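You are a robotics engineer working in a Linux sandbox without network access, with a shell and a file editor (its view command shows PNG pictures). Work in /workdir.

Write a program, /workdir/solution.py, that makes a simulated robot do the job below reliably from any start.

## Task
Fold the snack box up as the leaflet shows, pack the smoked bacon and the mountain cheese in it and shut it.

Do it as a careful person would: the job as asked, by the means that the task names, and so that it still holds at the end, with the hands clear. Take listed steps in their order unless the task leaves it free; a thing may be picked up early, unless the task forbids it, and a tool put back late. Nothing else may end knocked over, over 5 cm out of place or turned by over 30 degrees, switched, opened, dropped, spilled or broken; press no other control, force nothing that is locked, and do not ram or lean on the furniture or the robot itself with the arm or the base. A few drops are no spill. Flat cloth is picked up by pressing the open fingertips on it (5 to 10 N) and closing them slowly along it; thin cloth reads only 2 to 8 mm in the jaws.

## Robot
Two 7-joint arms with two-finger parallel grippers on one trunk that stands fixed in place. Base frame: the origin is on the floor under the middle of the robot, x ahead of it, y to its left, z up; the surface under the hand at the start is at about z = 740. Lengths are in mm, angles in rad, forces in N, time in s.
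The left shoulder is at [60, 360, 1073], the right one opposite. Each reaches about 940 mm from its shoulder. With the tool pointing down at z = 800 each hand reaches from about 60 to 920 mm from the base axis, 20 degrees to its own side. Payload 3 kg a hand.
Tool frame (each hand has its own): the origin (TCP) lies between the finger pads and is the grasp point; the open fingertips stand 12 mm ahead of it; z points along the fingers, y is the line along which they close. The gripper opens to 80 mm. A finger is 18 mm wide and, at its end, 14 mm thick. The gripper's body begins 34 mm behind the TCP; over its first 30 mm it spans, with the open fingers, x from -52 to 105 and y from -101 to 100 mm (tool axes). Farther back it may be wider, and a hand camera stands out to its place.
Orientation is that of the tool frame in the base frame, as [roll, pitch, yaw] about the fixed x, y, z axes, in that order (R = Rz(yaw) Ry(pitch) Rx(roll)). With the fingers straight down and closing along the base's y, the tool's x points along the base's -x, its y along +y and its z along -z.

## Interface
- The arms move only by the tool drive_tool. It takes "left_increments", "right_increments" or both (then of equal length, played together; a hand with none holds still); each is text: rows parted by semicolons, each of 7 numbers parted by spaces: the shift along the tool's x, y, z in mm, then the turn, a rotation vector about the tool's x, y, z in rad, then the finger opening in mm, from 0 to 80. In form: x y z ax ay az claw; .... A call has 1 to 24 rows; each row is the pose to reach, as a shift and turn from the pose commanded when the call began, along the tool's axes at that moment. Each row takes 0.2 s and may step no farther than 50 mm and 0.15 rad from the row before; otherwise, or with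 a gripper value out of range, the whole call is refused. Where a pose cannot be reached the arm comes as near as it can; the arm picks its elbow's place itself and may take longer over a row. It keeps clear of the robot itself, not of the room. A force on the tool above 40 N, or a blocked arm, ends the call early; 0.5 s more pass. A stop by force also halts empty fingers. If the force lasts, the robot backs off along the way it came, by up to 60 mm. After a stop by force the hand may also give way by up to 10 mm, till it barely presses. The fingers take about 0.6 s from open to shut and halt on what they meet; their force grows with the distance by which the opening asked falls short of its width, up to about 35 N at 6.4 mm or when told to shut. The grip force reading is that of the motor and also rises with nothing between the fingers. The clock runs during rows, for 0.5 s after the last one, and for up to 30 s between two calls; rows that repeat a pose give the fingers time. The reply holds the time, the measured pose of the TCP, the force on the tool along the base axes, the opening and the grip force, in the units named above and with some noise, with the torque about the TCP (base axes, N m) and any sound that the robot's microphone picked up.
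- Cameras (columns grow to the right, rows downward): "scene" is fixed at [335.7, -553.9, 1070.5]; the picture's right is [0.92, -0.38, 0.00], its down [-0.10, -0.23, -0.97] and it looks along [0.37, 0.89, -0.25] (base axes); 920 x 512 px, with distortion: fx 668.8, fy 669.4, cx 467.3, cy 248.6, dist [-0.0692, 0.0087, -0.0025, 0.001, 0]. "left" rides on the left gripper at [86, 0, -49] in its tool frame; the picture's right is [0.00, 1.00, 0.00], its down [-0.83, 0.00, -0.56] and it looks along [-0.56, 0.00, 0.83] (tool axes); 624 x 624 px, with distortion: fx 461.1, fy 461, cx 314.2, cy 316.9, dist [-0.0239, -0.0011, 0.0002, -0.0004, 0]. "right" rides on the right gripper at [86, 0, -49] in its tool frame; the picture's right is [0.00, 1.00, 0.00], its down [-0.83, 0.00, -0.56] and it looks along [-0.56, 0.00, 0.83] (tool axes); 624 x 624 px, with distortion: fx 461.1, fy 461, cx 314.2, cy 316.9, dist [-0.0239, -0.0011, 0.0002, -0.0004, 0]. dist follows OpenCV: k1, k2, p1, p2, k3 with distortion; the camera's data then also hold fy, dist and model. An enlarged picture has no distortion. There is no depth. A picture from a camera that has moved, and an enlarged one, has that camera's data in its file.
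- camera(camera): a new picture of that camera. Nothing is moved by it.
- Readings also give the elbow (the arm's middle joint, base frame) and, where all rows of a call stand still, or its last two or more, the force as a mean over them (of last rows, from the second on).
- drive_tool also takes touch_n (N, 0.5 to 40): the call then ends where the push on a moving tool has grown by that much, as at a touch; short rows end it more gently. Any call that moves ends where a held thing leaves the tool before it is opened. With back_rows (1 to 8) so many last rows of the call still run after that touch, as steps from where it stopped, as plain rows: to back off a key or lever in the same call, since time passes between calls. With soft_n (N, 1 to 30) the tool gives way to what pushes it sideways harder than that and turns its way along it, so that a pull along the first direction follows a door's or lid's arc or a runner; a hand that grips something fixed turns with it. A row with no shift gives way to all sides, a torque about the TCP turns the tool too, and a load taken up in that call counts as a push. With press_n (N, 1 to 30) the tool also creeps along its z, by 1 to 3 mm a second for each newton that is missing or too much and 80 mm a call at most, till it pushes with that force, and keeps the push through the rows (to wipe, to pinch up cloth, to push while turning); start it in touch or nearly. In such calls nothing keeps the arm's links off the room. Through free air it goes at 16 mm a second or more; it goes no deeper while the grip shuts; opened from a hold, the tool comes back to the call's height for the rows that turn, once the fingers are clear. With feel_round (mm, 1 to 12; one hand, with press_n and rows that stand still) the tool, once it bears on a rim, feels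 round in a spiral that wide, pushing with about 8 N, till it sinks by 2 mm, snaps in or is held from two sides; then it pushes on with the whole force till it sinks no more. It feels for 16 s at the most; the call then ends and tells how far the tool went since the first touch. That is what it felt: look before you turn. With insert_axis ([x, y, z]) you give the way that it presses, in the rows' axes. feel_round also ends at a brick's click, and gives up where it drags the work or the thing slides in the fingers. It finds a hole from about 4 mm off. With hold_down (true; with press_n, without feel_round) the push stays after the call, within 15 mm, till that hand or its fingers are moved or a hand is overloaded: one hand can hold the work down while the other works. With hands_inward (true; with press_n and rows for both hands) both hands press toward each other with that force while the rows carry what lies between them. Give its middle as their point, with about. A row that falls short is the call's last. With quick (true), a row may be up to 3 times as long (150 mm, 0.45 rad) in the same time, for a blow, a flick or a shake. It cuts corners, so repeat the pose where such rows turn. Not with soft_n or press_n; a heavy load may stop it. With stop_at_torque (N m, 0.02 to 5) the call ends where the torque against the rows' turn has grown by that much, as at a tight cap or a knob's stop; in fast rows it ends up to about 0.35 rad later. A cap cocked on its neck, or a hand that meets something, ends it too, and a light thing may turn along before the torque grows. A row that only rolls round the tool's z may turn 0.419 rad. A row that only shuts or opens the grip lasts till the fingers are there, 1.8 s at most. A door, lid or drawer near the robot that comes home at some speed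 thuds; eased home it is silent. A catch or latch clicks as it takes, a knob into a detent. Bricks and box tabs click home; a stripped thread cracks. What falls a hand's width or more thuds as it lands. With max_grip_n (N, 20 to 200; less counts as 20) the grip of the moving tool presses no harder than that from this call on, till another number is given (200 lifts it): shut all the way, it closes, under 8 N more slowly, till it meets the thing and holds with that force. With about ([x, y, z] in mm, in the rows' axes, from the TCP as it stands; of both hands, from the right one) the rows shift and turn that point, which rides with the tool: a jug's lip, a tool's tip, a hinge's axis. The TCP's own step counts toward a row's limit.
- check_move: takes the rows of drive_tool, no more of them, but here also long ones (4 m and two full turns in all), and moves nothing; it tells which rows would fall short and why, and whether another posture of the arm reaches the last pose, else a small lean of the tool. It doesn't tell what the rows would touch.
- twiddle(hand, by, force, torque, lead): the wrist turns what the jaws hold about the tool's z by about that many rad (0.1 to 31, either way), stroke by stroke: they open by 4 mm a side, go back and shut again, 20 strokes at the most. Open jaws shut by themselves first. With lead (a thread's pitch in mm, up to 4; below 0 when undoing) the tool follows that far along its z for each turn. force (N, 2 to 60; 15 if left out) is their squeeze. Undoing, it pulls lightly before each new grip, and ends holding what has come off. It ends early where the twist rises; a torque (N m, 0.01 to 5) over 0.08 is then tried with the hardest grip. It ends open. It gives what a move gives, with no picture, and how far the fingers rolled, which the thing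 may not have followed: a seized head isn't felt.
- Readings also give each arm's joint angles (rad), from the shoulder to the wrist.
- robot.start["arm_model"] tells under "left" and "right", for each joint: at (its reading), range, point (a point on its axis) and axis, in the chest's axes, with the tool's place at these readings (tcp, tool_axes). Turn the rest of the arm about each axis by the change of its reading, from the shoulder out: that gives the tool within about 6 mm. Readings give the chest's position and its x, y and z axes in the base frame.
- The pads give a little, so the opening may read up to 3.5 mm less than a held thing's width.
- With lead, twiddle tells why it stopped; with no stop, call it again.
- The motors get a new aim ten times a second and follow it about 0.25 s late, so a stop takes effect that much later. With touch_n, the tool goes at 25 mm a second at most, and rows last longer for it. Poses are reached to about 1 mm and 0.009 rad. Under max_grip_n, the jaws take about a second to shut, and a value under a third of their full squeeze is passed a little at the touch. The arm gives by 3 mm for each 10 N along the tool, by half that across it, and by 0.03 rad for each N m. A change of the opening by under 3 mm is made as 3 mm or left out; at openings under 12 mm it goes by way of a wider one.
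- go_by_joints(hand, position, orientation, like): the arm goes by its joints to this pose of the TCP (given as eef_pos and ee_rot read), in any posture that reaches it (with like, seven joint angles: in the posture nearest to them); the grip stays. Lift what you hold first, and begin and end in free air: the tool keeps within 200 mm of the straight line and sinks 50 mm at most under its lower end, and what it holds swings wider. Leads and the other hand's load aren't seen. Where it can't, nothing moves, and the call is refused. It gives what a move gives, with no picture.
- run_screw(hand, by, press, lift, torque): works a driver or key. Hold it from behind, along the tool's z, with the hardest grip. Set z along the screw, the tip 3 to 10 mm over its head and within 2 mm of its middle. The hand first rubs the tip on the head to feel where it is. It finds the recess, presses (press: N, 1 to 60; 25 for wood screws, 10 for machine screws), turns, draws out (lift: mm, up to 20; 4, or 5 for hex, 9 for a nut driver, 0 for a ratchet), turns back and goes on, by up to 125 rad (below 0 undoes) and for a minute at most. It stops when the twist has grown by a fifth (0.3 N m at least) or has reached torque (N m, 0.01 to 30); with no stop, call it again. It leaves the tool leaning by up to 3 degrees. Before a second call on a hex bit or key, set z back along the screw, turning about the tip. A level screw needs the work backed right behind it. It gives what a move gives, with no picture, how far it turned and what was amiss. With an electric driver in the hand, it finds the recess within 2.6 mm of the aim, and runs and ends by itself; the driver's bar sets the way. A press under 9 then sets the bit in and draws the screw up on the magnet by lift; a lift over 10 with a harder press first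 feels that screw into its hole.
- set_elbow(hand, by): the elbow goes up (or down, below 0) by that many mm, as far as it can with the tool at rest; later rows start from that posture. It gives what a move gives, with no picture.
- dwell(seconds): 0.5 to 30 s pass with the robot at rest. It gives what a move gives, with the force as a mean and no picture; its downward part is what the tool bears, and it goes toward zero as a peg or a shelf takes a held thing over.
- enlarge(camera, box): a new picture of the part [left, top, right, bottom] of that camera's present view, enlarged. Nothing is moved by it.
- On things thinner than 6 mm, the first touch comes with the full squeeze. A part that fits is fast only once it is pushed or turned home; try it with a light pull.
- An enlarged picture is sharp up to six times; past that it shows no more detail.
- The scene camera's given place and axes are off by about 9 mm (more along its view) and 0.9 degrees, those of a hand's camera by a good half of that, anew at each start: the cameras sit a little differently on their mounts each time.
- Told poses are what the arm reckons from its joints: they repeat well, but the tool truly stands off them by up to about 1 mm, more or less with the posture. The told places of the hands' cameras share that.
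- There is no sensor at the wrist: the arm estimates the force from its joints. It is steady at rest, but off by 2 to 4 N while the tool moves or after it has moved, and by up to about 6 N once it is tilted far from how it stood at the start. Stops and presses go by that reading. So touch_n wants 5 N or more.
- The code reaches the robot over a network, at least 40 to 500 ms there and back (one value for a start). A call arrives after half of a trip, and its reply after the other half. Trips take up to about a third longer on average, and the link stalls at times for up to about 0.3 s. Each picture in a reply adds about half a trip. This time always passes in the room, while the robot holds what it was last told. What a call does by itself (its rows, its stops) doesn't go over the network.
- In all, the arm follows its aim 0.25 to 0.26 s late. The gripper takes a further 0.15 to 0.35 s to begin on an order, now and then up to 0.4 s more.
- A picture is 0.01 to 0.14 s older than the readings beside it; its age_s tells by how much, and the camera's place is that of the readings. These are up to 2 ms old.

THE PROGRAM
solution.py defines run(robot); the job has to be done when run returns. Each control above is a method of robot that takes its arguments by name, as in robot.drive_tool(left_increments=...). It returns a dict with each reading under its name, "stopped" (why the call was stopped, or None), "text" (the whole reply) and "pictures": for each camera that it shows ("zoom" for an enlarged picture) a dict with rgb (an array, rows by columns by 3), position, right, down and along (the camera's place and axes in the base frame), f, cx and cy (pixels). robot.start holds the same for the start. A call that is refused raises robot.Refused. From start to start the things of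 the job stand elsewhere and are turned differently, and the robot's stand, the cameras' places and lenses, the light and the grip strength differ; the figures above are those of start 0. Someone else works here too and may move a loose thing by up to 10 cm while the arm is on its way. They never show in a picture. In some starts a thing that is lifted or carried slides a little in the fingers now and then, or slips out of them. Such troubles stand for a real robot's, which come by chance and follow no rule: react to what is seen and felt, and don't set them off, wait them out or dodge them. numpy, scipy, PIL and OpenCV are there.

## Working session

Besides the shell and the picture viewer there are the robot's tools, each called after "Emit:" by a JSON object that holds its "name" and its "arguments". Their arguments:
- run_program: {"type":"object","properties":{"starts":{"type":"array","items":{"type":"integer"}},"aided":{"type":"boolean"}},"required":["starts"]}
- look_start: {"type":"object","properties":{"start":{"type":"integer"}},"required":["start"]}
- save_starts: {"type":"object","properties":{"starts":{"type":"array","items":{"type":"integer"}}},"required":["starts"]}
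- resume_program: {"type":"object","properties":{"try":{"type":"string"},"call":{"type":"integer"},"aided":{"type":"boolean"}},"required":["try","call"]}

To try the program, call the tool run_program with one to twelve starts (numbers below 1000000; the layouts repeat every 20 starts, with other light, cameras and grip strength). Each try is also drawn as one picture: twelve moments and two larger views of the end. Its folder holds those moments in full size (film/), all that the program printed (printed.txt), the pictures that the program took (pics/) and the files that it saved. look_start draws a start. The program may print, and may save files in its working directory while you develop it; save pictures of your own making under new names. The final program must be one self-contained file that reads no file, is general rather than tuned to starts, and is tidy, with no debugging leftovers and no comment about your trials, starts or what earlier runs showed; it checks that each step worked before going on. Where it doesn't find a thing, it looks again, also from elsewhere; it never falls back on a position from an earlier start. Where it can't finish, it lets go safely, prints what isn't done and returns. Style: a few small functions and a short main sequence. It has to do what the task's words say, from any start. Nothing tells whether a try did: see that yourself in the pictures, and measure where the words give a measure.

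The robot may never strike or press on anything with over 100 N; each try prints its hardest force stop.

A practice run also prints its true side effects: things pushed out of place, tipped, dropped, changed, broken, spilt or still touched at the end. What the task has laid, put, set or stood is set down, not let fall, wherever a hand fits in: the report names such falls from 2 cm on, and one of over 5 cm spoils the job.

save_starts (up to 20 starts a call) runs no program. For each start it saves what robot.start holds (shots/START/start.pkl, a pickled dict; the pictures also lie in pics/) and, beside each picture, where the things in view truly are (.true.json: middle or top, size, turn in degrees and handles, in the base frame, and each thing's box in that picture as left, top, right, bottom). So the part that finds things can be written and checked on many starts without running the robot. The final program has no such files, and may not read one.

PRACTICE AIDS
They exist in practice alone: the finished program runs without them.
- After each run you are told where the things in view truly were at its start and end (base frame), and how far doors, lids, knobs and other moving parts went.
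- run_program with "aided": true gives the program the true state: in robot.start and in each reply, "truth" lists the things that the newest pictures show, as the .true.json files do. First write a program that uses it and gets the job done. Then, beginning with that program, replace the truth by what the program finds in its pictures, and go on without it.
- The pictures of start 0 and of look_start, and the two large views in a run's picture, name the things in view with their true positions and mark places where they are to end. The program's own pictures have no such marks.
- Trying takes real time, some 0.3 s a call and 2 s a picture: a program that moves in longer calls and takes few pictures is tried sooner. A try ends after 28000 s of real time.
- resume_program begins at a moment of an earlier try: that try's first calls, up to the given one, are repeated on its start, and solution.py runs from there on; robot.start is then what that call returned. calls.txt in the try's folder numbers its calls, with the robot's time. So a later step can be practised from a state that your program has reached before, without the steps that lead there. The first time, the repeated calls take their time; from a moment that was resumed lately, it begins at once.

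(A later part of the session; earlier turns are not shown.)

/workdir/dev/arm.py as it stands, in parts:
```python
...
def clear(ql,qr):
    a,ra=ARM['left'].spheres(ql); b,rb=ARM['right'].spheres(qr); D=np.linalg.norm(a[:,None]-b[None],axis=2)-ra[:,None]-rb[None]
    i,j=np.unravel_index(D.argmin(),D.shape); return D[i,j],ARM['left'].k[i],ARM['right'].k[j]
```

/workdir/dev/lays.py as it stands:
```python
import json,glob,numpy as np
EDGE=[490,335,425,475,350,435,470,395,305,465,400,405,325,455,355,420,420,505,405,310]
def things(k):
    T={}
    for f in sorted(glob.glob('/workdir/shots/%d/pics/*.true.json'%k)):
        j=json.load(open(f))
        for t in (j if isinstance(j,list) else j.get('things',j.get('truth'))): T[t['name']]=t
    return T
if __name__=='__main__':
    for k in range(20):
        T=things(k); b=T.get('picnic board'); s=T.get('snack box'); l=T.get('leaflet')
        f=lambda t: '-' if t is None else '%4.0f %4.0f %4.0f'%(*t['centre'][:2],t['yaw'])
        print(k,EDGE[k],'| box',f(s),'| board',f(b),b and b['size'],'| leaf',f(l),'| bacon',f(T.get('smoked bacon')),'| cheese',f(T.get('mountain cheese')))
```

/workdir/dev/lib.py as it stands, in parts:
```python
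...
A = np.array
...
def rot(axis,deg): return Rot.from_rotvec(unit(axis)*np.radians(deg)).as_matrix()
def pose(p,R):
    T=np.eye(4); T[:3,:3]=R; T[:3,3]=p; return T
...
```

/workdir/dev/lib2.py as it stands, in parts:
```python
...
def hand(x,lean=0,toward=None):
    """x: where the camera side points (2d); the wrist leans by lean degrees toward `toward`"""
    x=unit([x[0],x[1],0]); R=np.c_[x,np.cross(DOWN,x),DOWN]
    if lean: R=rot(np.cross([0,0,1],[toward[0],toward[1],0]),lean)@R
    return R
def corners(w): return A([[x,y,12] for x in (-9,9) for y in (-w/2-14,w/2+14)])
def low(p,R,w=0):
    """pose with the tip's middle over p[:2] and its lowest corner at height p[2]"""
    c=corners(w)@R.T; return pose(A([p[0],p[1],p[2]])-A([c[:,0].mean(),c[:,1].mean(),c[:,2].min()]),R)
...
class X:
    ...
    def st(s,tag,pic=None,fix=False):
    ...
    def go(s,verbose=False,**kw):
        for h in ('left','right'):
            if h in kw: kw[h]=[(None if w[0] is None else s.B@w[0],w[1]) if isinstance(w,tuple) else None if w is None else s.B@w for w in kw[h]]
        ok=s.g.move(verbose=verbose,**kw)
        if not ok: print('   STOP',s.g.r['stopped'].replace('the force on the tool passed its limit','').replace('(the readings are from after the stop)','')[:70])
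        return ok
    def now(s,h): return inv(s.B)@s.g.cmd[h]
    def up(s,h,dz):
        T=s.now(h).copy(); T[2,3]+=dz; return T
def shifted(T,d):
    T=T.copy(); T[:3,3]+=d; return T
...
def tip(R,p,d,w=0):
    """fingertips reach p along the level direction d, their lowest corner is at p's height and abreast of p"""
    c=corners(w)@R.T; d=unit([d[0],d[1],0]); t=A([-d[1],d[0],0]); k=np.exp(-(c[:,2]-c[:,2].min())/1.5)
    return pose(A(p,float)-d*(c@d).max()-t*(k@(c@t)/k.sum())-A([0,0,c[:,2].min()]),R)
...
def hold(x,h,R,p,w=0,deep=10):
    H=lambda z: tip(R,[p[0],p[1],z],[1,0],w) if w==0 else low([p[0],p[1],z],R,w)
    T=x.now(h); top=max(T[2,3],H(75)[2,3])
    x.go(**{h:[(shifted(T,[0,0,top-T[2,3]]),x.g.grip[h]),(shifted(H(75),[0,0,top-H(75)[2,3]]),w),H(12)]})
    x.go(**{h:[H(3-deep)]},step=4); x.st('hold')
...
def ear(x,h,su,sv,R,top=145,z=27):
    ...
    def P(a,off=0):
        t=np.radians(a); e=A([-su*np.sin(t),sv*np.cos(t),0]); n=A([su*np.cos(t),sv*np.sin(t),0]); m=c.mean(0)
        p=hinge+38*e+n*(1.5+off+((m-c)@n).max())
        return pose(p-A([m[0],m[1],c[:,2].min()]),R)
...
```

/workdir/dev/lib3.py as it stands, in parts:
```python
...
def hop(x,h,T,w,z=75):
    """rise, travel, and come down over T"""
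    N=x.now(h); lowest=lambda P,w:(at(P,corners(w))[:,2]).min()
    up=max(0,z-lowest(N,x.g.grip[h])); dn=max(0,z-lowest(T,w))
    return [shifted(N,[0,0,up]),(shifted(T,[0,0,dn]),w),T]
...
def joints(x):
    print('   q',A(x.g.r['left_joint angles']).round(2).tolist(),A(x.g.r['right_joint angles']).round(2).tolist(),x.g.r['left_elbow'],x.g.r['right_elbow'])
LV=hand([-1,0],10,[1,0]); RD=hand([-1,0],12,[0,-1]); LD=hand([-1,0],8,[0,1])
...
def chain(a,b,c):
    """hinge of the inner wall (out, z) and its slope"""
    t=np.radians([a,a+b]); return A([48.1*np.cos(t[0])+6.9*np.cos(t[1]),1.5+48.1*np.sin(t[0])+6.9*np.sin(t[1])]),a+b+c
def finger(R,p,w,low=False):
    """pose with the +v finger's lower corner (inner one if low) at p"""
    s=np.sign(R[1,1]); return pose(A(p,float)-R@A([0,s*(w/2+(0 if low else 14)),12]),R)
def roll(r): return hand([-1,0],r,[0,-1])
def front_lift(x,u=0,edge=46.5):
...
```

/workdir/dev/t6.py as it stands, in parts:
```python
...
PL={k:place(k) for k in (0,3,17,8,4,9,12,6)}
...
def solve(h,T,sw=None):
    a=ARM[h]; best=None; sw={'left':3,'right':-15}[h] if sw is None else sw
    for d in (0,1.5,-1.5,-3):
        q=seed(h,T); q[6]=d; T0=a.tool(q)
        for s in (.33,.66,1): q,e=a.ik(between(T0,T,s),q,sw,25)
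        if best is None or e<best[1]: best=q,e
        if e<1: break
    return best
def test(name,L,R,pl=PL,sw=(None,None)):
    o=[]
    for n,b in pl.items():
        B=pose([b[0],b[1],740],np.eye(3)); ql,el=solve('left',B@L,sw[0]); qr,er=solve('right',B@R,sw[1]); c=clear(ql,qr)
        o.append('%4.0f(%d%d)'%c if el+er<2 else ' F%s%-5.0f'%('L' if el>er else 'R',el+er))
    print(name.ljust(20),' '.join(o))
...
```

View /workdir/view/leaf.png

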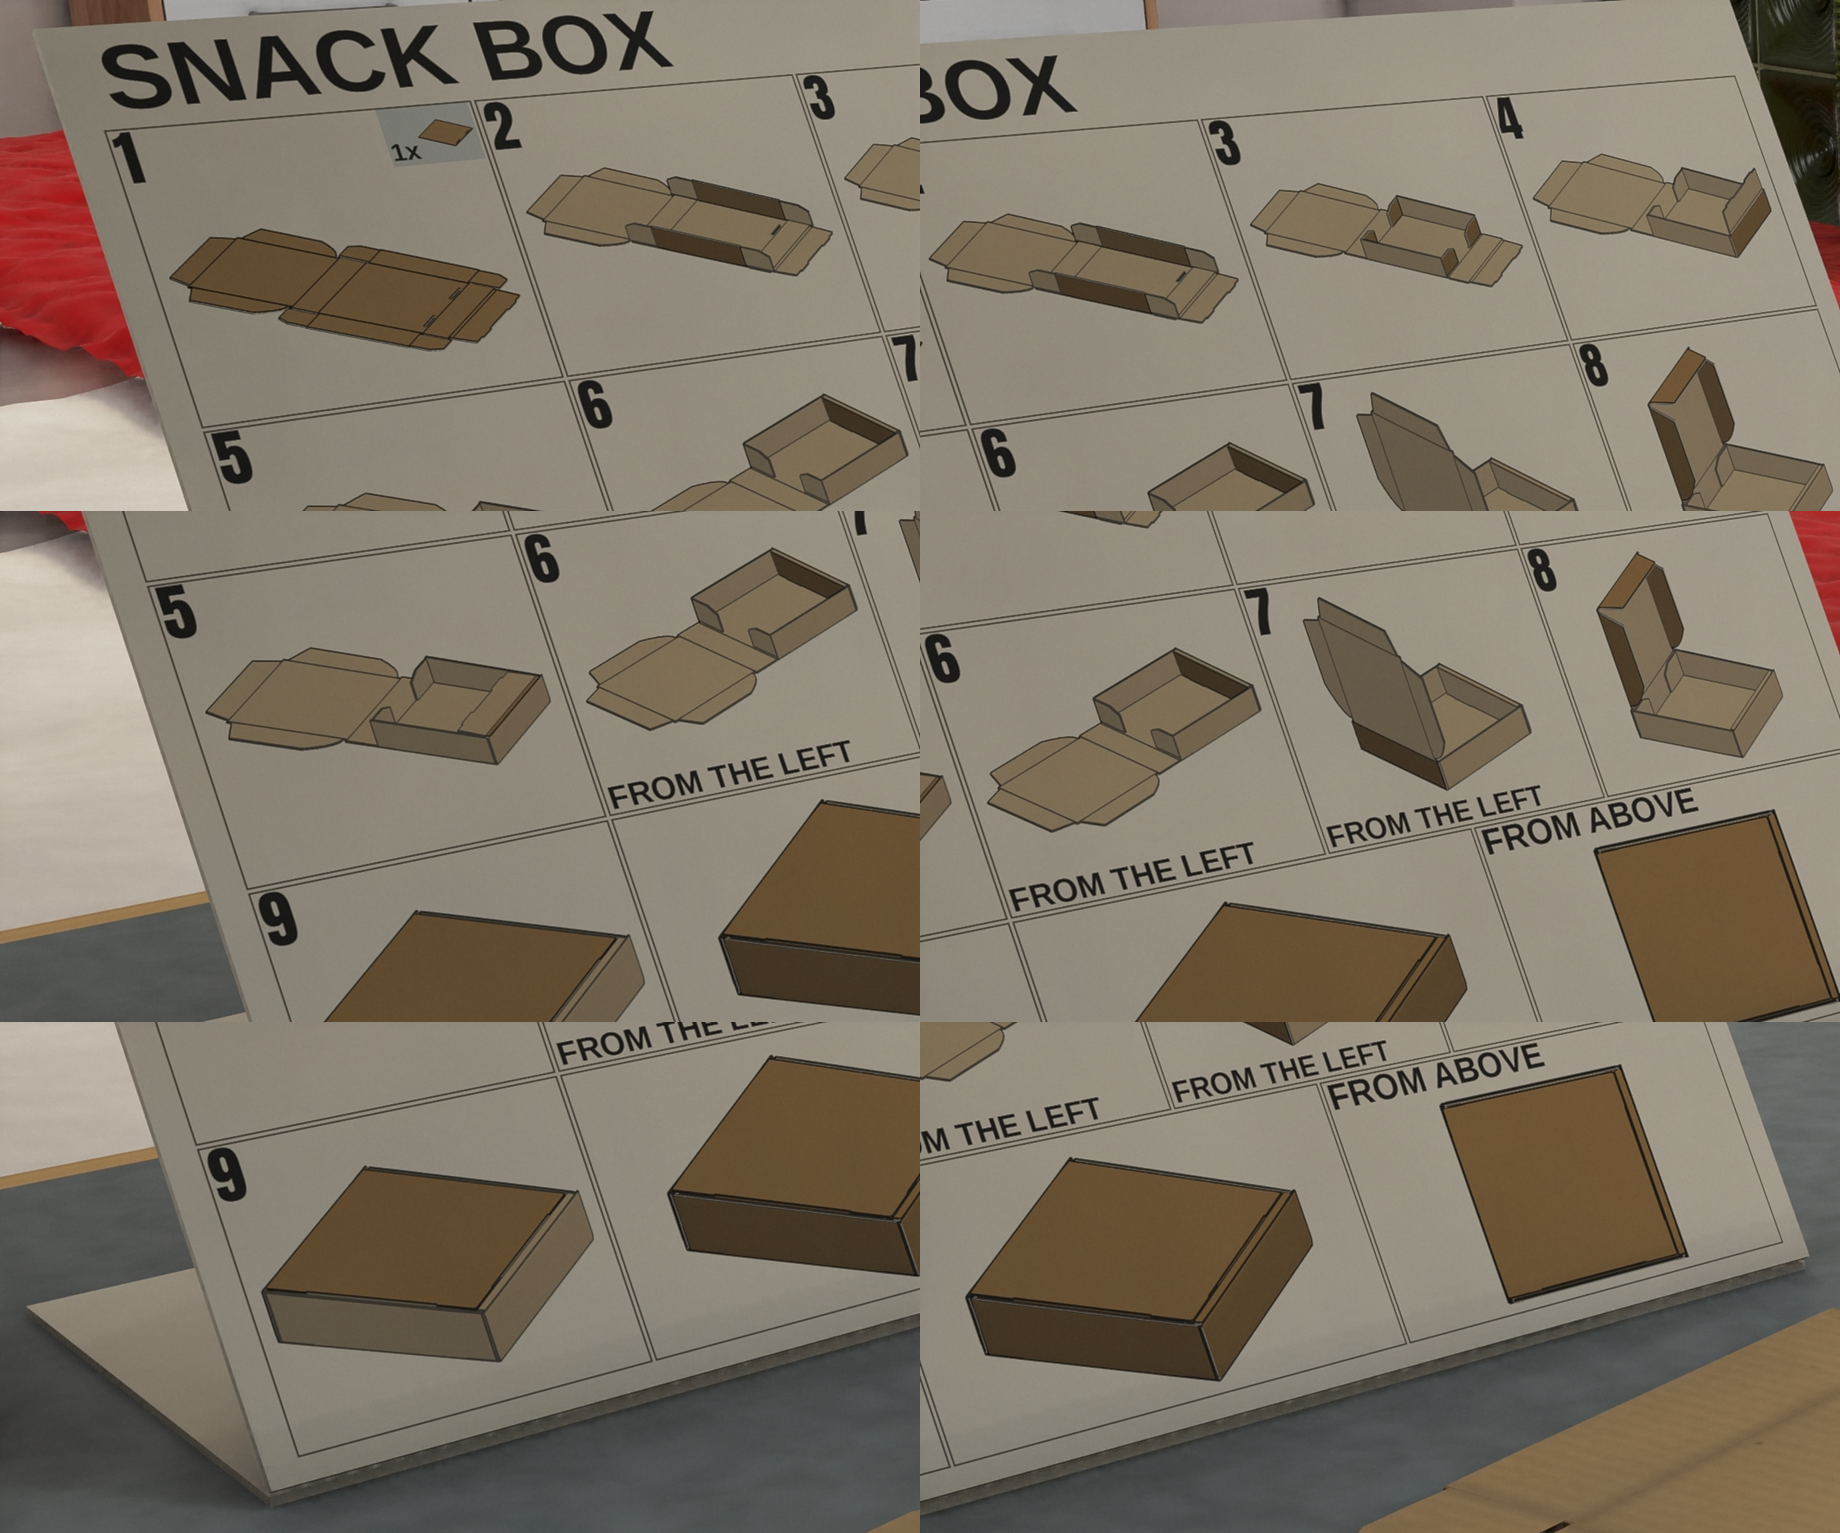

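```bash
cd /workdir; cat dev/t6.py; cat dev/arm.py; cat runs/033_start6/printed.txt | cut -c1-200 | head -90
```

```text
from t1 import *
exec(open('/workdir/dev/lib3.py').read())
from lays import *
def place(k):
    b=things(k)['picnic board']; P=A([[sx*75,sy*95] for sx in (-1,1) for sy in (-1,1)])@rot([0,0,1],b['yaw'])[:2,:2].T+b['centre'][:2]
    return EDGE[k]+105,P[:,1].max()+245
PL={k:place(k) for k in (0,3,17,8,4,9,12,6)}
def seed(h,T):
    a=ARM[h]; d=T[:2,3]-a.P[0][:2]; s=-1 if h=='left' else 1; q=a.q0.copy(); q[0]=s*np.arctan2(d[1],d[0]); q[2]=0; q[1]=.5; q[3]=2.1; q[5]=.5; q[4]=0
    return q
def solve(h,T,sw=None):
    a=ARM[h]; best=None; sw={'left':3,'right':-15}[h] if sw is None else sw
    for d in (0,1.5,-1.5,-3):
        q=seed(h,T); q[6]=d; T0=a.tool(q)
        for s in (.33,.66,1): q,e=a.ik(between(T0,T,s),q,sw,25)
        if best is None or e<best[1]: best=q,e
        if e<1: break
    return best
def test(name,L,R,pl=PL,sw=(None,None)):
    o=[]
    for n,b in pl.items():
        B=pose([b[0],b[1],740],np.eye(3)); ql,el=solve('left',B@L,sw[0]); qr,er=solve('right',B@R,sw[1]); c=clear(ql,qr)
        o.append('%4.0f(%d%d)'%c if el+er<2 else ' F%s%-5.0f'%('L' if el>er else 'R',el+er))
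    print(name.ljust(20),' '.join(o))
if __name__=='__main__':
    print({k:np.round(v).tolist() for k,v in PL.items()})
    D0=hand([-1,0])
    test('far 0',tip(LP,[143,20,0],[-1,0]),low([-50,-20,0],RP,80))
    test('far 90',tip(LP,[90,20,36],[-1,0]),low([-50,-20,0],RP,80))
    test('far top',tip(LP,[60,20,26],[-1,0]),low([-50,-20,0],RP,80))
    R5=rot([0,-1,0],5)@RP
    test('near 0',low([-10,42,0],LV,80),tip(R5,[-143,-55,-6],[1,0]))
    test('near 90',low([-10,42,0],LV,80),tip(R5,[-90,-55,36],[1,0]))
    test('near top',low([-10,42,0],LV,80),tip(R5,[-60,-55,26],[1,0]))
    for u in (-60,60): test('fear %d'%u,low([-10,120,0],LV,80),low([u,-62,27],RD))
    for u in (-60,60): test('bear %d'%u,low([u,62,27],LD),low([0,-150,0],RP,80))
    test('fear far',low([-10,120,0],LV,80),low([125,-130,27],RD))
    for vh in (45,125):
        L=low([0,vh,0],D0,80)
        test('%d D0 0'%vh,L,tip(D0,[-49,-200,0],[0,1]))
        for u in (-49,49):
          for roll in (12,28):
            R=hand([-1,0],roll,[0,-1])
            test('%d r%d u%d 60'%(vh,roll,u),L,tip(R,[u,-140,88],[0,1]))
            test('%d r%d u%d hi'%(vh,roll,u),L,tip(R,[u,-90,95],[0,1]))
            test('%d r%d u%d mid'%(vh,roll,u),L,tip(R,[u,-52,55],[0,1]))
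import numpy as np,pickle
from scipy.spatial.transform import Rotation as Rot
M=pickle.load(open('/workdir/shots/6/start.pkl','rb'))['arm_model']
CH=np.array([0,0,1073.])
def rv(a,t):
    K=np.array([[0,-a[2],a[1]],[a[2],0,-a[0]],[-a[1],a[0],0]]); return np.eye(3)+np.sin(t)*K+(1-np.cos(t))*K@K
class Arm:
    def __init__(s,h):
        m=M[h]; s.h=h; s.q0=np.array(m['at']); s.P=np.array(m['point'])+CH; s.Ax=np.array(m['axis']); s.Ax/=np.linalg.norm(s.Ax,axis=1)[:,None]
        s.lim=np.array(m['range']); s.T0=np.eye(4); s.T0[:3,3]=m['tcp']+CH; s.T0[:3,:3]=Rot.from_matrix(np.array(m['tool_axes']).T).as_matrix()
        P,Ax=s.P,s.Ax; W=P[4]; a5=Ax[4]*np.sign(Ax[4]@(W-P[3])); a6=Ax[5]*(-1 if h=="left" else 1); z=s.T0[:3,2]
        C=[(0,P[0]-[0,0,320],P[0],65),(2,P[1]-70*Ax[1],P[1]+70*Ax[1],60),(3,P[1],P[2],58),(4,P[3]-55*Ax[3],P[3]+55*Ax[3],58),(4,P[3],W-310*a5,58),(5,W-310*a5,W-225*a5,55),
           (5,W-210*a5+45*a6,W-60*a5+95*a6,34),(5,W+30*a6,W+88*a6,48),(6,W-5*a6,W+20*a6,48),(6,W,P[6]-107*z,45),(6,P[6]-120*z,P[6]-40*z,45)]
        s.S=[];
        for k,a,b,r in C:
            for t in np.linspace(0,1,max(2,int(np.linalg.norm(b-a)/15)+1)): s.S.append((k,*(a+(b-a)*t),r))
        t=lambda p: s.T0[:3,:3]@p+s.T0[:3,3]
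        H=[(0,y,zz,31) for y in np.linspace(-72,72,11) for zz in (-63,-85)]+[(-34,y,zz,19) for y in (-12,12) for zz in (-60,-80)]+[(90,0,-60,24),(65,0,-72,9),(50,0,-80,9),(40,0,-85,9),(40,0,-128,28)]
        for x,y,zz,r in H: s.S.append((7,*t([x,y,zz]),r))
        s.S=np.array(s.S); s.k=s.S[:,0].astype(int)
    def fk(s,q):
        Ts=[np.eye(4)]
        for i in range(7):
            R=rv(s.Ax[i],q[i]-s.q0[i]); D=np.eye(4); D[:3,:3]=R; D[:3,3]=s.P[i]-R@s.P[i]; Ts.append(Ts[-1]@D)
        return np.array(Ts)
    def tool(s,q): return s.fk(q)[7]@s.T0
    def swivel(s,q,Ts=None):
        Ts=s.fk(q) if Ts is None else Ts; e=Ts[3,:3,:3]@s.P[3]+Ts[3,:3,3]-s.P[0]; w=Ts[4,:3,:3]@s.P[4]+Ts[4,:3,3]-s.P[0]
        w/=np.linalg.norm(w); l=np.cross([0,0,1],w); l/=np.linalg.norm(l); return np.degrees(np.arctan2(e@l,e@np.cross(w,l)))
    def ik(s,G,q,sw=None,it=60):
        q=q.copy()
        for n in range(it):
            Ts=s.fk(q); T=Ts[7]@s.T0
            e=np.r_[(G[:3,3]-T[:3,3])/300,Rot.from_matrix(G[:3,:3]@T[:3,:3].T).as_rotvec()]
            a=np.einsum('kij,kj->ki',Ts[:7,:3,:3],s.Ax); p=np.einsum('kij,kj->ki',Ts[:7,:3,:3],s.P)+Ts[:7,:3,3]
            J=np.c_[np.cross(a,T[:3,3]-p)/300,a].T
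            if sw is not None:
                s0=s.swivel(q,Ts); g=np.array([(s.swivel(q+1e-4*np.eye(7)[i])-s0)/1e-4 if i<4 else 0 for i in range(7)])*np.pi/180
                J=np.r_[J,.1*g[None]]; e=np.r_[e,.1*np.radians(sw-s0)]
            if np.abs(e).max()<3e-4: break
            d=J.T@np.linalg.solve(J@J.T+1e-4*np.eye(len(e)),e); d*=min(1,.25/np.abs(d).max())
            q=np.clip(q+d,s.lim[:,0],s.lim[:,1])
        T=s.tool(q); return q,np.linalg.norm(G[:3,3]-T[:3,3])+300*Rot.from_matrix(G[:3,:3]@T[:3,:3].T).magnitude()
    def spheres(s,q):
        Ts=s.fk(q)[s.k]; return np.einsum('kij,kj->ki',Ts[:,:3,:3],s.S[:,1:4])+Ts[:,:3,3],s.S[:,4]
ARM={h:Arm(h) for h in ('left','right')}
def clear(ql,qr):
    a,ra=ARM['left'].spheres(ql); b,rb=ARM['right'].spheres(qr); D=np.linalg.norm(a[:,None]-b[None],axis=2)-ra[:,None]-rb[None]
    i,j=np.unravel_index(D.argmin(),D.shape); return D[i,j],ARM['left'].k[i],ARM['right'].k[j]
   17 start  [581.6 116.4] 2.0 tilt 0 [ 0.3 -0.5 -0.5] [-0.6  1.3  2. ]
   21 hold  [581.6 116.4] 2.0 tilt 0 [-0.1  0.4 -0.8] [-4.4 -0.4 18.8]
   25 pushed  [578.2 116.8] 2.0 tilt 0 [13.5  0.9 -1.2] [-6.5 -2.5 20.4]
   27 first rs=28 [578.2 117.2] 2.0 tilt 0 [10.2  2.6 -4. ] [-7.  -2.9 21.1]
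   30 again rs=13 [578.6 117.2] 2.0 tilt 0 [11.8 -0.5 -0.9] [-5.3 -1.7 19.6]
   36 lifted rs=84 [578.4 117.2] 3.0 tilt 0 [6.9 0.6 3.4] [-4.9 -1.  19.6]
   39 top rbe=-9 rfe=-9 rs=140 [578.4 117.2] 3.0 tilt 0 [ 3.8 -0.7 13.3] [-4.5 -1.1 19. ]
   46 held rbe=-16 rfe=-16 rs=142 [578.5 117.2] 2.0 tilt 0 [ 3.3 -0.8 11.7] [-4.3 -0.9 18.9]
   48 rest rbe=-4 rfe=-4 rs=84 [578.5 117.5] 2.0 tilt 0 [ 0.1 -1.9 -1.3] [-4.6 -1.3 19.3]
   50 far rbe=-4 rfe=-4 rs=84 [578.6 117.2] 2.0 tilt 0 [ 1.5 -0.1 -0.8] [1.8 1.4 2.4]
   56 hold rbe=-4 rfe=-4 rs=84 [579.2 116.8] 2.0 tilt 0 [-5.9  1.8 18.8] [1.4 1.  2.2]
   61 pushed rbe=-4 rfe=-4 rs=84 [584.4 118.4] 3.0 tilt 0 [ 2.5  0.  13.9] [-6.5 -2.6  3.7]
   66 lifted ls=18 rbe=-4 rfe=-4 rs=84 [585. 118.] 4.0 tilt 0 [ 3.6 -0.7 13.8] [0.1 0.2 2.3]
   70 top ls=18 rbe=-4 rfe=-4 rs=84 [585. 118.] 4.0 tilt 0 [ 3.2 -0.7 14.1] [-0.1 -0.1  3.3]
   77 held ls=18 rbe=-4 rfe=-4 rs=84 [584.8 118. ] 4.0 tilt 0 [ 2.6 -0.6 14.1] [ 0.  -0.2  3.3]
   79 rest ls=18 rbe=-4 rfe=-4 rs=84 [584.8 118. ] 4.0 tilt 0 [ 2.3 -0.2 14.7] [-1.   1.8  1.2]
   q [0.25, 0.62, 0.09, 2.08, 0.01, 0.6, 0.38] [0.06, 0.73, 0.78, 2.16, 1.22, -0.02, 0.86] [299.9, 289.9, 1283.0] [311.0, -288.0, 1268.9]
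   82 near ls=18 rbe=-4 rfe=-4 rs=84 [583.9 118. ] 3.0 tilt 0 [ 1.2 -1.  -1.6] [-1.7  1.5  3.4]
   86 hold ls=18 rbe=-4 rfe=-4 rs=84 [583.9 118. ] 3.0 tilt 0 [ 0.8 -1.2 -1.9] [-1.6 -0.9 17.7]
   91 ear 90 ls=18 rbe=-4 rfe=-4 rs=84 [584. 118.] 4.0 tilt 0 [ 1.1 -0.4 -1.6] [-1.8 -1.1 17.9]
   94 ear top ls=18 rbe=-4 rfe=-4 rs=84 [584. 118.] 4.0 tilt 0 [ 0.8  1.2 -1.1] [-1.8 -1.1 18.2]
  100 held ls=18 rbe=-4 rfe=-4 rs=84 [584. 118.] 4.0 tilt 0 [ 0.7  1.1 -1.2] [-1.7 -0.9 18. ]
  102 ear rest ls=18 rbe=-4 rfe=-4 rs=84 [584. 118.] 4.0 tilt 0 [ 0.9 -0.7 -2.4] [-1.1 -0.9 17.1]
  108 ear 90 ls=18 rbe=82 rfe=-4 rs=92 [576.  112.2] 7.0 tilt 0 [ 1.8  0.4 -1.6] [-2.4 -3.6 18.2]
  110 ear top ls=18 rbe=157 rfe=-4 rs=79 [575.2 112.1] 7.0 tilt 0 [-1.   0.7 -0.8] [-1.5 -2.2 17.6]
  116 held ls=18 rbe=156 rfe=-4 rs=79 [575.2 112.1] 7.0 tilt 0 [-0.9  0.3 -0.4] [-1.4 -2.3 17.6]
  118 ear rest ls=18 rbe=92 rfe=-4 rs=77 [575.2 112.1] 7.0 tilt 0 [ 1.4 -1.1 -1.5] [-0.8 -1.7 16.8]
  120 back ears ls=18 rbe=92 rfe=-4 rs=77 [574.8 112.4] 7.0 tilt 0 [ 0.1 -0.8 -1. ] [2.1 1.3 1.8]
  124 hold rbe=92 rfe=-4 rs=77 [575.3 112.2] 7.0 tilt 0 [-7.5  1.4 20.4] [ 1.1 -0.1  1.2]
  124 fix rbe=92 rfe=-4 rs=77 [575.3 112.2] 7.0 tilt 0 [-7.5  1.4 20.4] [ 1.1 -0.1  1.2]
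  130 ear 90 rbe=92 rfe=90 rs=92 [575.3 112.2] 7.0 tilt 0 [-5.6  0.5 19.7] [ 0.1 -0.7  2.8]
  133 ear top ls=18 rbe=92 rfe=145 rs=84 [575.7 112.1] 7.0 tilt 0 [-5.5  0.8 19.4] [-0.9  0.5  2.4]
  139 held ls=18 rbe=92 rfe=144 rs=83 [575.8 112.1] 7.0 tilt 0 [-4.8  0.7 19.2] [-1.   0.4  2.4]
  141 ear rest ls=18 rbe=92 rfe=84 rs=80 [576.  112.1] 7.0 tilt 0 [-4.4  0.9 18.9] [0.6 1.4 1.3]
  147 ear 90 ls=18 rbe=92 rfe=84 [576.2 112.1] 7.0 tilt 0 [-4.3 -0.2 19.2] [ 0.8 -0.1  1. ]
  149 ear top ls=18 rbe=92 rfe=84 [576.2 112.1] 7.0 tilt 0 [-4.1  0.3 18.7] [0.3 2.  2.7]
  155 held ls=18 rbe=92 rfe=84 [576.2 112.1] 7.0 tilt 0 [-3.7  0.4 18.7] [0.2 2.  2.6]
  158 ear rest ls=18 rbe=92 rfe=84 [576.4 112.2] 7.0 tilt 0 [-3.8  0.3 18.9] [2.4 1.3 1.7]
  158 fix ls=18 rbe=92 rfe=84 [576.4 112.2] 7.0 tilt 0 [-3.8  0.3 18.9] [2.4 1.3 1.7]
  162 pushed rbe=92 rfe=84 [576.6 112.2] 7.0 tilt 0 [-3.2  0.7 18.5] [  2.  -11.3   3.5]
  166 first fw=18 iw=14 rbe=92 rfe=84 rs=80 wt=23 [576.8 113.2] 7.0 tilt 0 [-2.5  2.7 18.1] [ 1.2 -5.6  3.3]
  169 again fw=2 rbe=92 rfe=84 wt=6 [576.7 113.2] 7.0 tilt 0 [-2.6  2.  18.3] [-0.7  2.3  0.6]
  173 a 30 fw=20 iw=14 rbe=92 rfe=84 rs=80 wt=39 [577.1 113.2] 7.0 tilt 0 [-1.8  2.4 17.7] [ 0.5 -3.2  3. ]
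  176 a 60 fw=52 iw=11 rbe=92 rfe=84 rs=80 wt=52 [577.3 113.2] 7.0 tilt 0 [-2.2  3.2 17.9] [ 1.9 -0.9  4.8]
  178 a 92 fw=84 iw=10 rbe=92 rfe=95 rs=80 wt=62 [577.3 113.2] 7.0 tilt 0 [-1.8  2.5 17.9] [0.8 0.2 7.4]
  180 s 160 fw=23 iw=8 rbe=92 rfe=84 rs=82 wt=96 [577.3 113.2] 7.0 tilt 0 [-1.9  2.3 18.2] [ 1.7 -0.6  6.5]
58.8 0.3
  182 s 180 fw=10 iw=8 rbe=92 rfe=84 rs=82 wt=114 [577.3 113.2] 7.0 tilt 0 [-2.   2.5 18. ] [ 1.2 -0.6  7.7]
61.9 0.3
  184 s 185 fw=42 iw=7 ls=18 rbe=92 rfe=140 rs=76 wt=128 [577.2 113.1] 7.0 tilt 0 [-1.8  2.3 17.8] [-1.1 -5.9 10. ]
36.2 1.9
  185 s 200 fw=40 iw=7 ls=18 rbe=92 rfe=141 rs=74 wt=142 [577.2 113.1] 7.0 tilt 0 [-1.9  2.6 18.1] [ 0.7 -4.7  8.5]
33.7 2.1
  187 s 215 fw=35 iw=6 ls=18 rbe=92 rfe=135 rs=73 wt=147 [577.2 113.1] 7.0 tilt 0 [-1.8  2.4 18. ] [ 2.7 -3.8  8.1]
30.9 1.6
  188 s 230 fw=27 iw=6 ls=18 rbe=92 rfe=127 rs=73 wt=150 [577.2 113.1] 7.0 tilt 0 [-2.   2.6 18. ] [ 3.4 -2.9  8. ]
26.2 0.9
  190 s 245 fw=23 iw=6 ls=18 rbe=92 rfe=122 rs=73 wt=151 [577.2 113.1] 7.0 tilt 0 [-2.2  2.6 18.2] [2.9 1.6 4.4]
20.2 0.1
  191 s 260 fw=19 iw=6 ls=18 rbe=92 rfe=120 rs=73 wt=155 [577.2 113.1] 7.0 tilt 0 [-2.   2.2 18.1] [0.4 1.7 4.3]
12.2 0.1
  193 shut fw=20 iw=6 ls=18 rbe=92 rfe=122 rs=73 wt=157 [577.2 113.1] 7.0 tilt 0 [-2.   2.3 18. ] [ 0.2 -0.2  4.4]
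0.0 32.3
  194 down fw=18 iw=9 ls=18 rbe=92 rfe=122 rs=73 wt=158 [577.2 113.1] 7.0 tilt 0 [-1.8  2.3 17.9] [-0.6 -1.3  6.8]
  198 off fw=32 rbe=92 rfe=84 rs=72 wt=94 [577.3 113.2] 7.0 tilt 0 [-2.1  2.3 18.3] [1.8 0.4 1. ]
```

```bash
cd /workdir/dev; cat > t7.py <<'E'
from t6 import *
print({k:np.round(v).tolist() for k,v in PL.items()})
for r in (5,12,20,30):
    R5=rot([0,-1,0],r)@RP
    for sw in ((None,None),(25,-30)):
        test('near 0 r%d %s'%(r,sw[0]),low([-10,50,0],LV,80),tip(R5,[-135,-60,-6],[1,0]),sw=sw)
    test('near top r%d'%r,low([-10,50,0],LV,80),tip(R5,[-60,-60,26],[1,0]),sw=(25,-30))
E
python t7.py; cut -c1-110 ../runs/033_start6/calls.txt | head -32
```

```text
{0: [595.0, 253.0], 3: [580.0, 240.0], 17: [610.0, 146.0], 8: [410.0, 287.0], 4: [455.0, 264.0], 9: [570.0, 57.0], 12: [430.0, 58.0], 6: [575.0, 97.0]}
near 0 r5 None         37(55)   21(55)   -1(55)   23(56)   -2(55)    4(55)   36(56)   -4(55)
near 0 r5 25           52(77)   52(77)   52(77)   52(77)   52(77)  FR13     FR86      51(77)
near top r5           FR56     FR21      13(77)   13(77)   13(77)  FR31     FR5      FR30   
near 0 r12 None        11(55)   -2(55)    4(55)   45(56)   38(56)   35(55)  FR38      27(55)
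near 0 r12 25          58(77)   58(77)   58(77)   58(77)   58(77)  FR109    FR46     FR37   
near top r12           16(77)   16(77)   16(77)   16(77)   16(77)   16(77)  FR40      16(77)
near 0 r20 None        57(56)   52(56)   49(56)   61(56)   57(56)   57(56)  FR78     FR4    
near 0 r20 25          68(77)   68(77)   68(77)   68(77)   68(77)  FR72     FR29     FR30   
near top r20           22(77)   22(77)   22(77)   22(77)   22(77)   22(77)  FR25      22(77)
near 0 r30 None        79(56)   78(56)  FR76      81(77)   80(56)  FR55     FR35     FR80   
near 0 r30 25          81(77)   81(77)   81(77)   81(77)   81(77)  FR60     FR18     FR30   
near top r30           32(77)   32(77)   32(77)   32(77)   32(77)  FR61     FR23     FR18   
1 3.9 s drive_tool
2 5.7 s drive_tool
3 10.4 s drive_tool
4 12.1 s drive_tool
5 13.6 s drive_tool
6 17.1 s drive_tool
7 19.0 s drive_tool
8 20.7 s drive_tool
9 22.7 s drive_tool
10 25.0 s drive_tool
11 27.4 s drive_tool
12 30.3 s drive_tool
13 35.6 s drive_tool
14 38.9 s drive_tool
15 45.9 s dwell
16 48.5 s drive_tool
17 50.4 s drive_tool
18 54.3 s drive_tool
19 56.3 s drive_tool
20 58.5 s drive_tool
21 61.0 s drive_tool
22 66.3 s drive_tool
23 69.8 s drive_tool
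24 76.8 s dwell
25 79.4 s drive_tool
26 80.9 s drive_tool
27 82.3 s drive_tool
28 84.4 s drive_tool
29 86.1 s drive_tool
30 88.4 s drive_tool
31 91.3 s drive_tool
32 93.6 s drive_tool
```

```bash
cd /workdir/dev; cat > t8.py <<'E'
from t6 import *
from multiprocessing import Pool
print(ARM['right'].lim)
d=lambda a:[np.cos(np.radians(a)),np.sin(np.radians(a))]
HL={n:solve('left',pose([b[0],b[1],740],np.eye(3))@low([-10,50,0],LV,80),3)[0] for n,b in PL.items()}
def ev(c):
    psi,phi,le=c; R=hand(d(psi),le,d(phi)); o=[]
    for sw in (-15,-35):
      for p in ([-135,-60,-6],[-60,-60,26]):
        w=[];m=[]
        for n,b in PL.items():
            q,e=solve('right',pose([b[0],b[1],740],np.eye(3))@tip(R,p,[1,0]),sw)
            w.append(clear(HL[n],q)[0] if e<1.5 else -99); m.append(abs(q[5]))
        o+=[min(w),min(m)]
    return c,o
C=[(a,b,l) for a in (90,120,150,180) for b in (-90,-115,-140,-165) for l in (20,32)]
with Pool(2) as P:
    for c,o in P.imap(ev,C): print(c,' '.join('%4.0f/%.2f'%(o[i],o[i+1]) for i in range(0,8,2)),flush=True)
E
time python t8.py
```

```text
[[-2.9  2.9]
 [-1.7  1.7]
 [-2.9  2.9]
 [ 0.1  3. ]
 [-2.9  2.9]
 [-0.6  3.1]
 [-3.6  2.1]]
(90, -90, 20)  -99/0.01  -99/0.06   28/0.23   -6/0.25
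(90, -90, 32)  -18/0.01  -13/0.01   44/0.01  -99/0.03
(90, -115, 20)   37/0.04  -99/0.03   37/0.31   -3/0.32
(90, -115, 32)  -99/0.02  -99/0.00   56/0.19   16/0.12
(90, -140, 20)   42/0.19   -3/0.16   42/0.47   -3/0.45
(90, -140, 32)   55/0.23   14/0.15   59/0.47   14/0.39
(90, -165, 20)   43/0.36  -16/0.34   43/0.65  -16/0.62
(90, -165, 32)   56/0.48   -6/0.41   57/0.75   -6/0.68
(120, -90, 20)  -99/0.00  -99/0.12  -99/0.23  -99/0.25
(120, -90, 32)  -20/0.02  -17/0.01  -99/0.00  -99/0.03
(120, -115, 20)  -99/0.03  -99/0.03   34/0.31  -99/0.32
(120, -115, 32)  -99/0.14  -99/0.00   54/0.19    1/0.13
(120, -140, 20)   33/0.19  -99/0.16   33/0.47   -8/0.45
(120, -140, 32)   51/0.23    7/0.15   51/0.48    7/0.40
(120, -165, 20)   30/0.36  -99/0.34   30/0.65   -5/0.62
(120, -165, 32)   45/0.48    3/0.41   45/0.75    3/0.68
(150, -90, 20)  -99/0.01   -9/0.11  -99/0.24  -99/0.25
(150, -90, 32)  -21/0.02  -14/0.01  -99/0.01  -99/0.03
(150, -115, 20)  -99/0.07  -99/0.03  -99/0.31  -99/0.32
(150, -115, 32)  -99/0.14  -99/0.01   41/0.19  -99/0.12
(150, -140, 20)  -99/0.19  -99/0.16  -99/0.47  -99/0.45
(150, -140, 32)   43/0.27  -99/0.15   43/0.47  -99/0.39
(150, -165, 20)  -99/0.36  -99/0.34  -99/0.65  -99/0.62
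(150, -165, 32)   34/0.48  -99/0.41   34/0.75  -99/0.68
(180, -90, 20)   25/0.02   -2/0.10  -99/0.24   -2/0.25
(180, -90, 32)  -21/0.10  -14/0.00  -99/0.00  -99/0.03
(180, -115, 20)  -99/0.02  -99/0.04  -99/0.31  -99/0.32
(180, -115, 32)  -99/0.01  -99/0.01  -99/0.19  -99/0.12
(180, -140, 20)  -99/0.19  -99/0.17  -99/0.47  -99/0.45
(180, -140, 32)  -99/0.22  -99/0.14  -99/0.47  -99/0.39
(180, -165, 20)  -99/0.36  -99/0.34  -99/0.64  -99/0.62
(180, -165, 32)  -99/0.48  -99/0.41  -99/0.74  -99/0.68
real	0m49.424s
user	1m35.903s
sys	0m0.083s
```

```bash
cd /workdir; cat > dev/lib4.py <<'E'
Z=A([0,0,1.])
def dirn(a): return [np.cos(np.radians(a)),np.sin(np.radians(a))]
RN=hand([0,1],32,dirn(-140))
def corner(R,p,d,w=0):
    """pose whose leading lower fingertip corner is at p"""
    c=corners(w)@R.T; k=np.exp((c@A([d[0],d[1],-.6]))/1.0); return pose(A(p,float)-k@c/k.sum(),R)
def bend2(x,h,R,hinge,out,depth,top,z0=-1,pre=10,wait=0):
    hinge=A([*hinge,0.]); out=A([*out,0.]); ramp=-(R[:,2]@out)/-R[2,2]
    P=lambda r,z: corner(R,hinge+out*r+Z*z,-out)
    def Q(a,lap,pre):
        t=np.radians(a); p=np.interp(a,[25,60],[pre,3]); lap=np.interp(a,[30,80],[lap,12])
        if a<=90: return P(depth*np.cos(t)+1.5*np.sin(t)-p-lap*min(ramp,1/np.tan(t+1e-3)),max(depth*np.sin(t)-lap,min(z0,1)))
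        return P((depth-11)*np.cos(t)-1.5*np.sin(t),1.5+(depth-13.5)*np.sin(t)+1.5*np.cos(t))
    x.go(**{h:hop(x,h,P(depth+4,14),0)})
    x.go(**{h:[P(depth+4,z0),Q(0,-z0,pre)]},step=4); x.st('pushed')
    if z0>-3:
        x.go(**{h:[Q(a,1,pre) for a in np.arange(4,29,4*48/depth)]}); x.st('first')
        x.go(**{h:[P(depth+3,15),P(depth+3,1),P(depth-pre,1)]},step=5); x.st('again')
        z0=1
    x.go(**{h:[Q(a,max(5,-z0),pre) for a in np.arange(4,91,4*48/depth)]}); x.st('lifted')
    x.go(**{h:[Q(a,12,0) for a in list(np.arange(96,top,6))+[top,top]]}); x.st('top')
    if wait: x.g.r=x.robot.dwell(seconds=wait); x.st('held')
    x.go(**{h:[Q(a,12,0) for a in np.arange(top,top-75,-10)]}); x.st('rest')
def front_again(x,u=0,w=50,edge=46.5):
    def Q(a,off=0):
        b=np.interp(a,[0,8,20,45,92],[0,10,17,24,32]); h,s=chain(a,b,.9*b); t=np.radians(s); ro=np.interp(s,[50,110],[0,25]); r=edge-12; pre=4-off
        return finger(roll(ro),[u,-96.5-(h[0]+r*np.cos(t)+(1.5-pre)*np.sin(t)),h[1]+r*np.sin(t)-(1.5-pre)*np.cos(t)],w)
    return Q
def straddle2(s,slack,u=0,r=30,pre=3):
    ro=np.interp(s,[160,205],[25,0])
    h,_=chain(90,np.interp(s,[150,200],[62,90]),0); t=np.radians(s); R=roll(ro)
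    e=A([0,-np.cos(t),np.sin(t)]); n=A([0,-np.sin(t),-np.cos(t)]); y=R[:,1]*np.sign(R[1,1])
    inner=A([u,-96.5-h[0],h[1]])+e*r+n*(1.5-pre)
    w=(inner[1]+98+slack)/y[1]
    return pose(inner-y*w/2-R[:,2]*12,R),w
E
cat > dev/e8.py <<'E'
def run(robot):
    x=X(robot)
    hold(x,'left',LV,(-10,50),w=80,deep=8)
    bend2(x,'right',RN,(-91.5,-60),(-1,0),47.5,156,z0=-7,pre=8,wait=6); joints(x)
    x.go(right=[shifted(x.up('right',50),[0,-80,0])]); x.go(left=[x.up('left',70)]); x.st('near',fix=True)
    hold(x,'right',RP,(0,-150),w=80,deep=6)
    ear(x,'left',-1,1,LD,84,146,wait=4)
    ear(x,'left',1,1,LD,84,146,wait=4)
    x.go(right=[x.up('right',70)],left=[x.up('left',20)]); x.st('back ears',fix=True)
    hold(x,'left',hand([-1,0],6,[1,0]),(0,132),w=80,deep=8); x.st('fix',fix=True)
    ear(x,'right',1,-1,RD,84,146,wait=4)
    ear(x,'right',-1,-1,RD,84,146,wait=4); x.st('fix',fix=True)
    front_lift(x)
    Q=front_again(x,w=0)
    x.go(right=[Q(a) for a in (80,65,50,35)]+[Q(30,10)],step=15); x.st('back')
    Q=front_again(x,w=52)
    x.go(right=[shifted(x.now('right'),[0,-5,0]),(shifted(Q(30,15),[0,0,0]),52),None,None],step=15); x.st('open')
    x.go(right=[Q(a) for a in np.arange(32,93,6)],step=8); x.st('up again')
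    for s,sl in ((165,5),(180,3),(195,2),(210,1),(225,1),(240,1),(255,1)):
        x.go(right=[straddle2(s,sl),None],step=5); x.st('s %d'%s); print(x.g.r['right_grip_width'],x.g.r['right_grip_force'])
    T,w=straddle2(270,0)
    x.go(right=[(shifted(T,[0,1.5,0]),0),None,None,None],max_grip_n=20); x.st('shut'); print(x.g.r['right_grip_width'],x.g.r['right_grip_force'])
    x.go(right=[(None,30),None,None,x.up('right',60)],step=10); x.st('off','right')
E
cat dev/lib.py dev/lib2.py dev/lib3.py dev/lib4.py dev/e8.py > solution.py
```

```text
(no output)
```

Emit:
{"name": "resume_program", "arguments": {"try": "033_start6", "call": 17, "aided": true}}

```text
start 6: the program ran to its end; ended at 204 s after 54 calls; force stops 1, the hardest at 40 N; side effects: snack box back is still touched; picture: runs/034_start6/film.png
truly, at the start (base frame, mm): snack box middle [680.0, 127.0, 741.0], turned 0.0 degrees; smoked bacon middle [702.0, -226.0, 757.0], turned -87.0 degrees; snack box inside top [680.0, 129.0, 743.0], turned 0.0 degrees; mountain cheese middle [610.0, -231.0, 757.0], turned -87.0 degrees; snack box left back ear middle [564.0, 247.0, 741.0], turned to 0.0 degrees (shut 90.0, open 0.0); snack box left side middle [565.0, 127.0, 741.0], turned to 0.0 degrees (shut 90.0, open 0.0); snack box back wall middle [680.0, 248.0, 741.0], turned to -0.0 degrees (shut 90.0, open 0.0); snack box left lid wing middle [573.0, 366.0, 741.0], turned to 0.0 degrees (shut 90.0, open 0.0); picnic board middle [656.0, -228.0, 744.0], turned -87.0 degrees; snack box lid middle [679.0, 364.0, 741.0], turned to 0.0 degrees (shut 90.0, open 0.0); snack box left front ear middle [566.0, 4.0, 741.0], turned to -0.0 degrees (shut 90.0, open 0.0); snack box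 inner wall middle [682.0, -48.0, 741.0], turned to 0.0 degrees (shut 90.0, open 0.0); snack box right back ear middle [795.0, 248.0, 741.0], turned to 0.0 degrees (shut 90.0, open 0.0); snack box front wall middle [681.0, 7.0, 741.0], turned to -0.0 degrees (shut 90.0, open 0.0); snack box wall top middle [681.0, -21.0, 741.0], turned to -0.0 degrees (shut 90.0, open 0.0); snack box right side middle [796.0, 128.0, 741.0], turned to 0.0 degrees (shut 90.0, open 0.0)
truly, at the end (base frame, mm): snack box middle [563.0, 167.0, 741.0], turned -8.0 degrees; smoked bacon middle [702.0, -226.0, 757.0], turned -87.0 degrees; snack box inside top [564.0, 168.0, 743.0], turned -8.0 degrees; mountain cheese middle [610.0, -231.0, 757.0], turned -87.0 degrees; snack box back wall middle [580.0, 286.0, 741.0], turned to -0.0 degrees (shut 90.0, open 0.0); snack box right back ear middle [675.0, 273.0, 765.0], turned to -3.5 degrees (shut 90.0, open 0.0); snack box front wall middle [547.0, 47.0, 742.0], turned to 0.6 degrees (shut 90.0, open 0.0); snack box left back ear middle [507.0, 267.0, 770.0], turned to 92.9 degrees (shut 90.0, open 0.0); snack box wall top middle [543.0, 20.0, 742.0], turned to 1.2 degrees (shut 90.0, open 0.0); snack box inner wall middle [540.0, -7.0, 743.0], turned to 1.2 degrees (shut 90.0, open 0.0); snack box right front ear middle [638.0, 33.0, 766.0], turned to 6.7 degrees (shut 90.0, open 0.0); snack box right side middle [657.0, 154.0, 765.0], turned to 81.9 degrees (shut 90.0, open 0.0); snack box left front ear middle [445.0, 60.0, 764.0], turned to -12.6 degrees (shut 90.0, open 0.0); snack box left side middle [468.0, 180.0, 765.0], turned to 78.3 degrees (shut 90.0, open 0.0); snack box lid middle [595.0, 401.0, 741.0], turned to 0.0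 degrees (shut 90.0, open 0.0); snack box right lid wing middle [701.0, 390.0, 742.0], turned to 0.1 degrees (shut 90.0, open 0.0)
truly, parts that move: snack box left back ear turns from 90 (shut) to 0 (open) degrees: 0 at the start, -27.9 to 159.8 on the way, 92.9 at the end; snack box left side turns from 90 (shut) to 0 (open) degrees: 0 at the start, 0 to 146.7 on the way, 78.3 at the end; snack box back wall turns from 90 (shut) to 0 (open) degrees: -0 at the start, -0.7 to 1.4 on the way, -0 at the end; snack box left lid wing turns from 90 (shut) to 0 (open) degrees: 0 at the start, 0 to 0 on the way, 0 at the end; snack box lid turns from 90 (shut) to 0 (open) degrees: 0 at the start, 0 to 0.5 on the way, 0 at the end; snack box left front ear turns from 90 (shut) to 0 (open) degrees: -0 at the start, -27.9 to -0 on the way, -12.6 at the end; snack box inner wall turns from 90 (shut) to 0 (open) degrees: 0 at the start, 0 to 3.2 on the way, 1.2 at the end; snack box right back ear turns from 90 (shut) to 0 (open) degrees: 0 at the start, -16.4 to 0 on the way, -3.5 at the end
13 ls=78 rbe=-4 rfe=7 rs=84 [559.7 157.9] -8.0 tilt 0 [ 0.4 -0.5  0. ] [-0.2 -0.1  3. ]
  156 ear rest lbe=93 lfe=-13 ls=78 rbe=-4 rfe=7 rs=84 [560.  157.9] -8.0 tilt 0 [ 1.2 -0.3 -1.6] [0.7 1.1 1.5]
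  156 fix lbe=93 lfe=-13 ls=78 rbe=-4 rfe=7 rs=84 [560.  157.9] -8.0 tilt 0 [ 1.2 -0.3 -1.6] [0.7 1.1 1.5]
  160 pushed lbe=93 lfe=-13 ls=78 rbe=-4 rfe=7 rs=84 [561.3 163. ] -8.0 tilt 0 [ 1.   0.2 -0.4] [ 0.3 -3.8  5.9]
  164 first lbe=93 lfe=-13 ls=78 rbe=-4 rfe=7 rs=84 [561.3 165. ] -8.0 tilt 0 [ 0.9  0.  -1.3] [-0.5 -0.2  1.2]
  167 again lbe=93 lfe=-13 ls=78 rbe=-4 rfe=7 rs=84 [561.8 164.9] -8.0 tilt 0 [ 0.8 -0.3 -0.4] [0.2 2.3 1.1]
  171 a 30 lbe=93 lfe=-13 ls=78 rbe=-4 rfe=7 rs=82 [562.2 166.7] -8.0 tilt 0 [ 0.7 -1.  -0.4] [-0.3  1.   0.8]
  174 a 60 lbe=93 lfe=-13 ls=78 rbe=-4 rfe=7 rs=82 [562.7 166.5] -8.0 tilt 0 [ 0.4 -1.1  0. ] [-0.5  1.8  3.2]
  176 a 92 lbe=93 lfe=-13 ls=78 rbe=-4 rfe=7 rs=82 [562.8 166.5] -8.0 tilt 0 [ 0.2 -1.1  0.1] [0.1 0.9 2.3]
  179 back lbe=93 lfe=-13 ls=78 rbe=-4 rfe=7 rs=82 [562.8 166.5] -8.0 tilt 0 [ 0.6 -1.2 -0.3] [0.1 0.5 2.2]
  181 open lbe=93 lfe=-13 ls=78 rbe=-4 rfe=7 rs=82 [563.  166.5] -8.0 tilt 0 [ 0.7 -1.2  0. ] [ 0.2 -0.2  2.4]
  187 up again lbe=93 lfe=-13 ls=78 rbe=-4 rfe=7 rs=82 [563.2 166.5] -8.0 tilt 0 [ 0.4 -0.8 -0.1] [2.5 1.3 3.1]
  188 s 165 lbe=93 lfe=-13 ls=78 rbe=-4 rfe=7 rs=82 [563.2 166.5] -8.0 tilt 0 [ 1.  -1.3 -0.4] [1.1 0.  3.5]
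45.7 0.1
  190 s 180 lbe=93 lfe=-13 ls=78 rbe=-4 rfe=7 rs=82 [563.2 166.7] -8.0 tilt 0 [ 0.1 -1.4 -0.4] [1.1 1.2 0.6]
42.8 0.0
  192 s 195 lbe=93 lfe=-13 ls=78 rbe=-4 rfe=7 rs=82 [563.2 166.7] -8.0 tilt 0 [ 0.6 -1.6 -0.1] [-0.5 -0.1  1.7]
39.8 0.0
  194 s 210 lbe=93 lfe=-13 ls=78 rbe=-4 rfe=7 rs=82 [563.2 166.8] -8.0 tilt 0 [ 0.2 -0.8  0.1] [-0.5  1.7  2.2]
33.8 0.0
  196 s 225 lbe=93 lfe=-13 ls=78 rbe=-4 rfe=7 rs=82 [563.2 166.8] -8.0 tilt 0 [ 0.3 -0.9  0.1] [0.5 1.  2. ]
29.8 0.0
  198 s 240 lbe=93 lfe=-13 ls=78 rbe=-4 rfe=7 rs=82 [563.2 166.7] -8.0 tilt 0 [ 0.3 -0.9  0. ] [-0.6  1.1  2.2]
22.8 0.0
  199 s 255 lbe=93 lfe=-13 ls=78 rbe=-4 rfe=7 rs=82 [563.2 166.7] -8.0 tilt 0 [ 0.2 -1.   0. ] [0.7 0.6 2.1]
15.6 0.0
  201 shut lbe=93 lfe=-13 ls=78 rbe=-4 rfe=7 rs=82 [563.2 166.7] -8.0 tilt 0 [ 0.2 -0.8  0.1] [1.1 0.5 2. ]
0.0 34.1
  !! ['right hand out of reach, approached as far as the arm can: row 9 (row 9: the arm would meet the other arm; short by 5.0 mm and 0.0 rad)']
q [0.18, 0.595, 0.021, 2.129, 0.016, 0.51, 0.175] [0.255, 0.709, 0.501, 1.812, -0.476, 0.744, 1.145]
```

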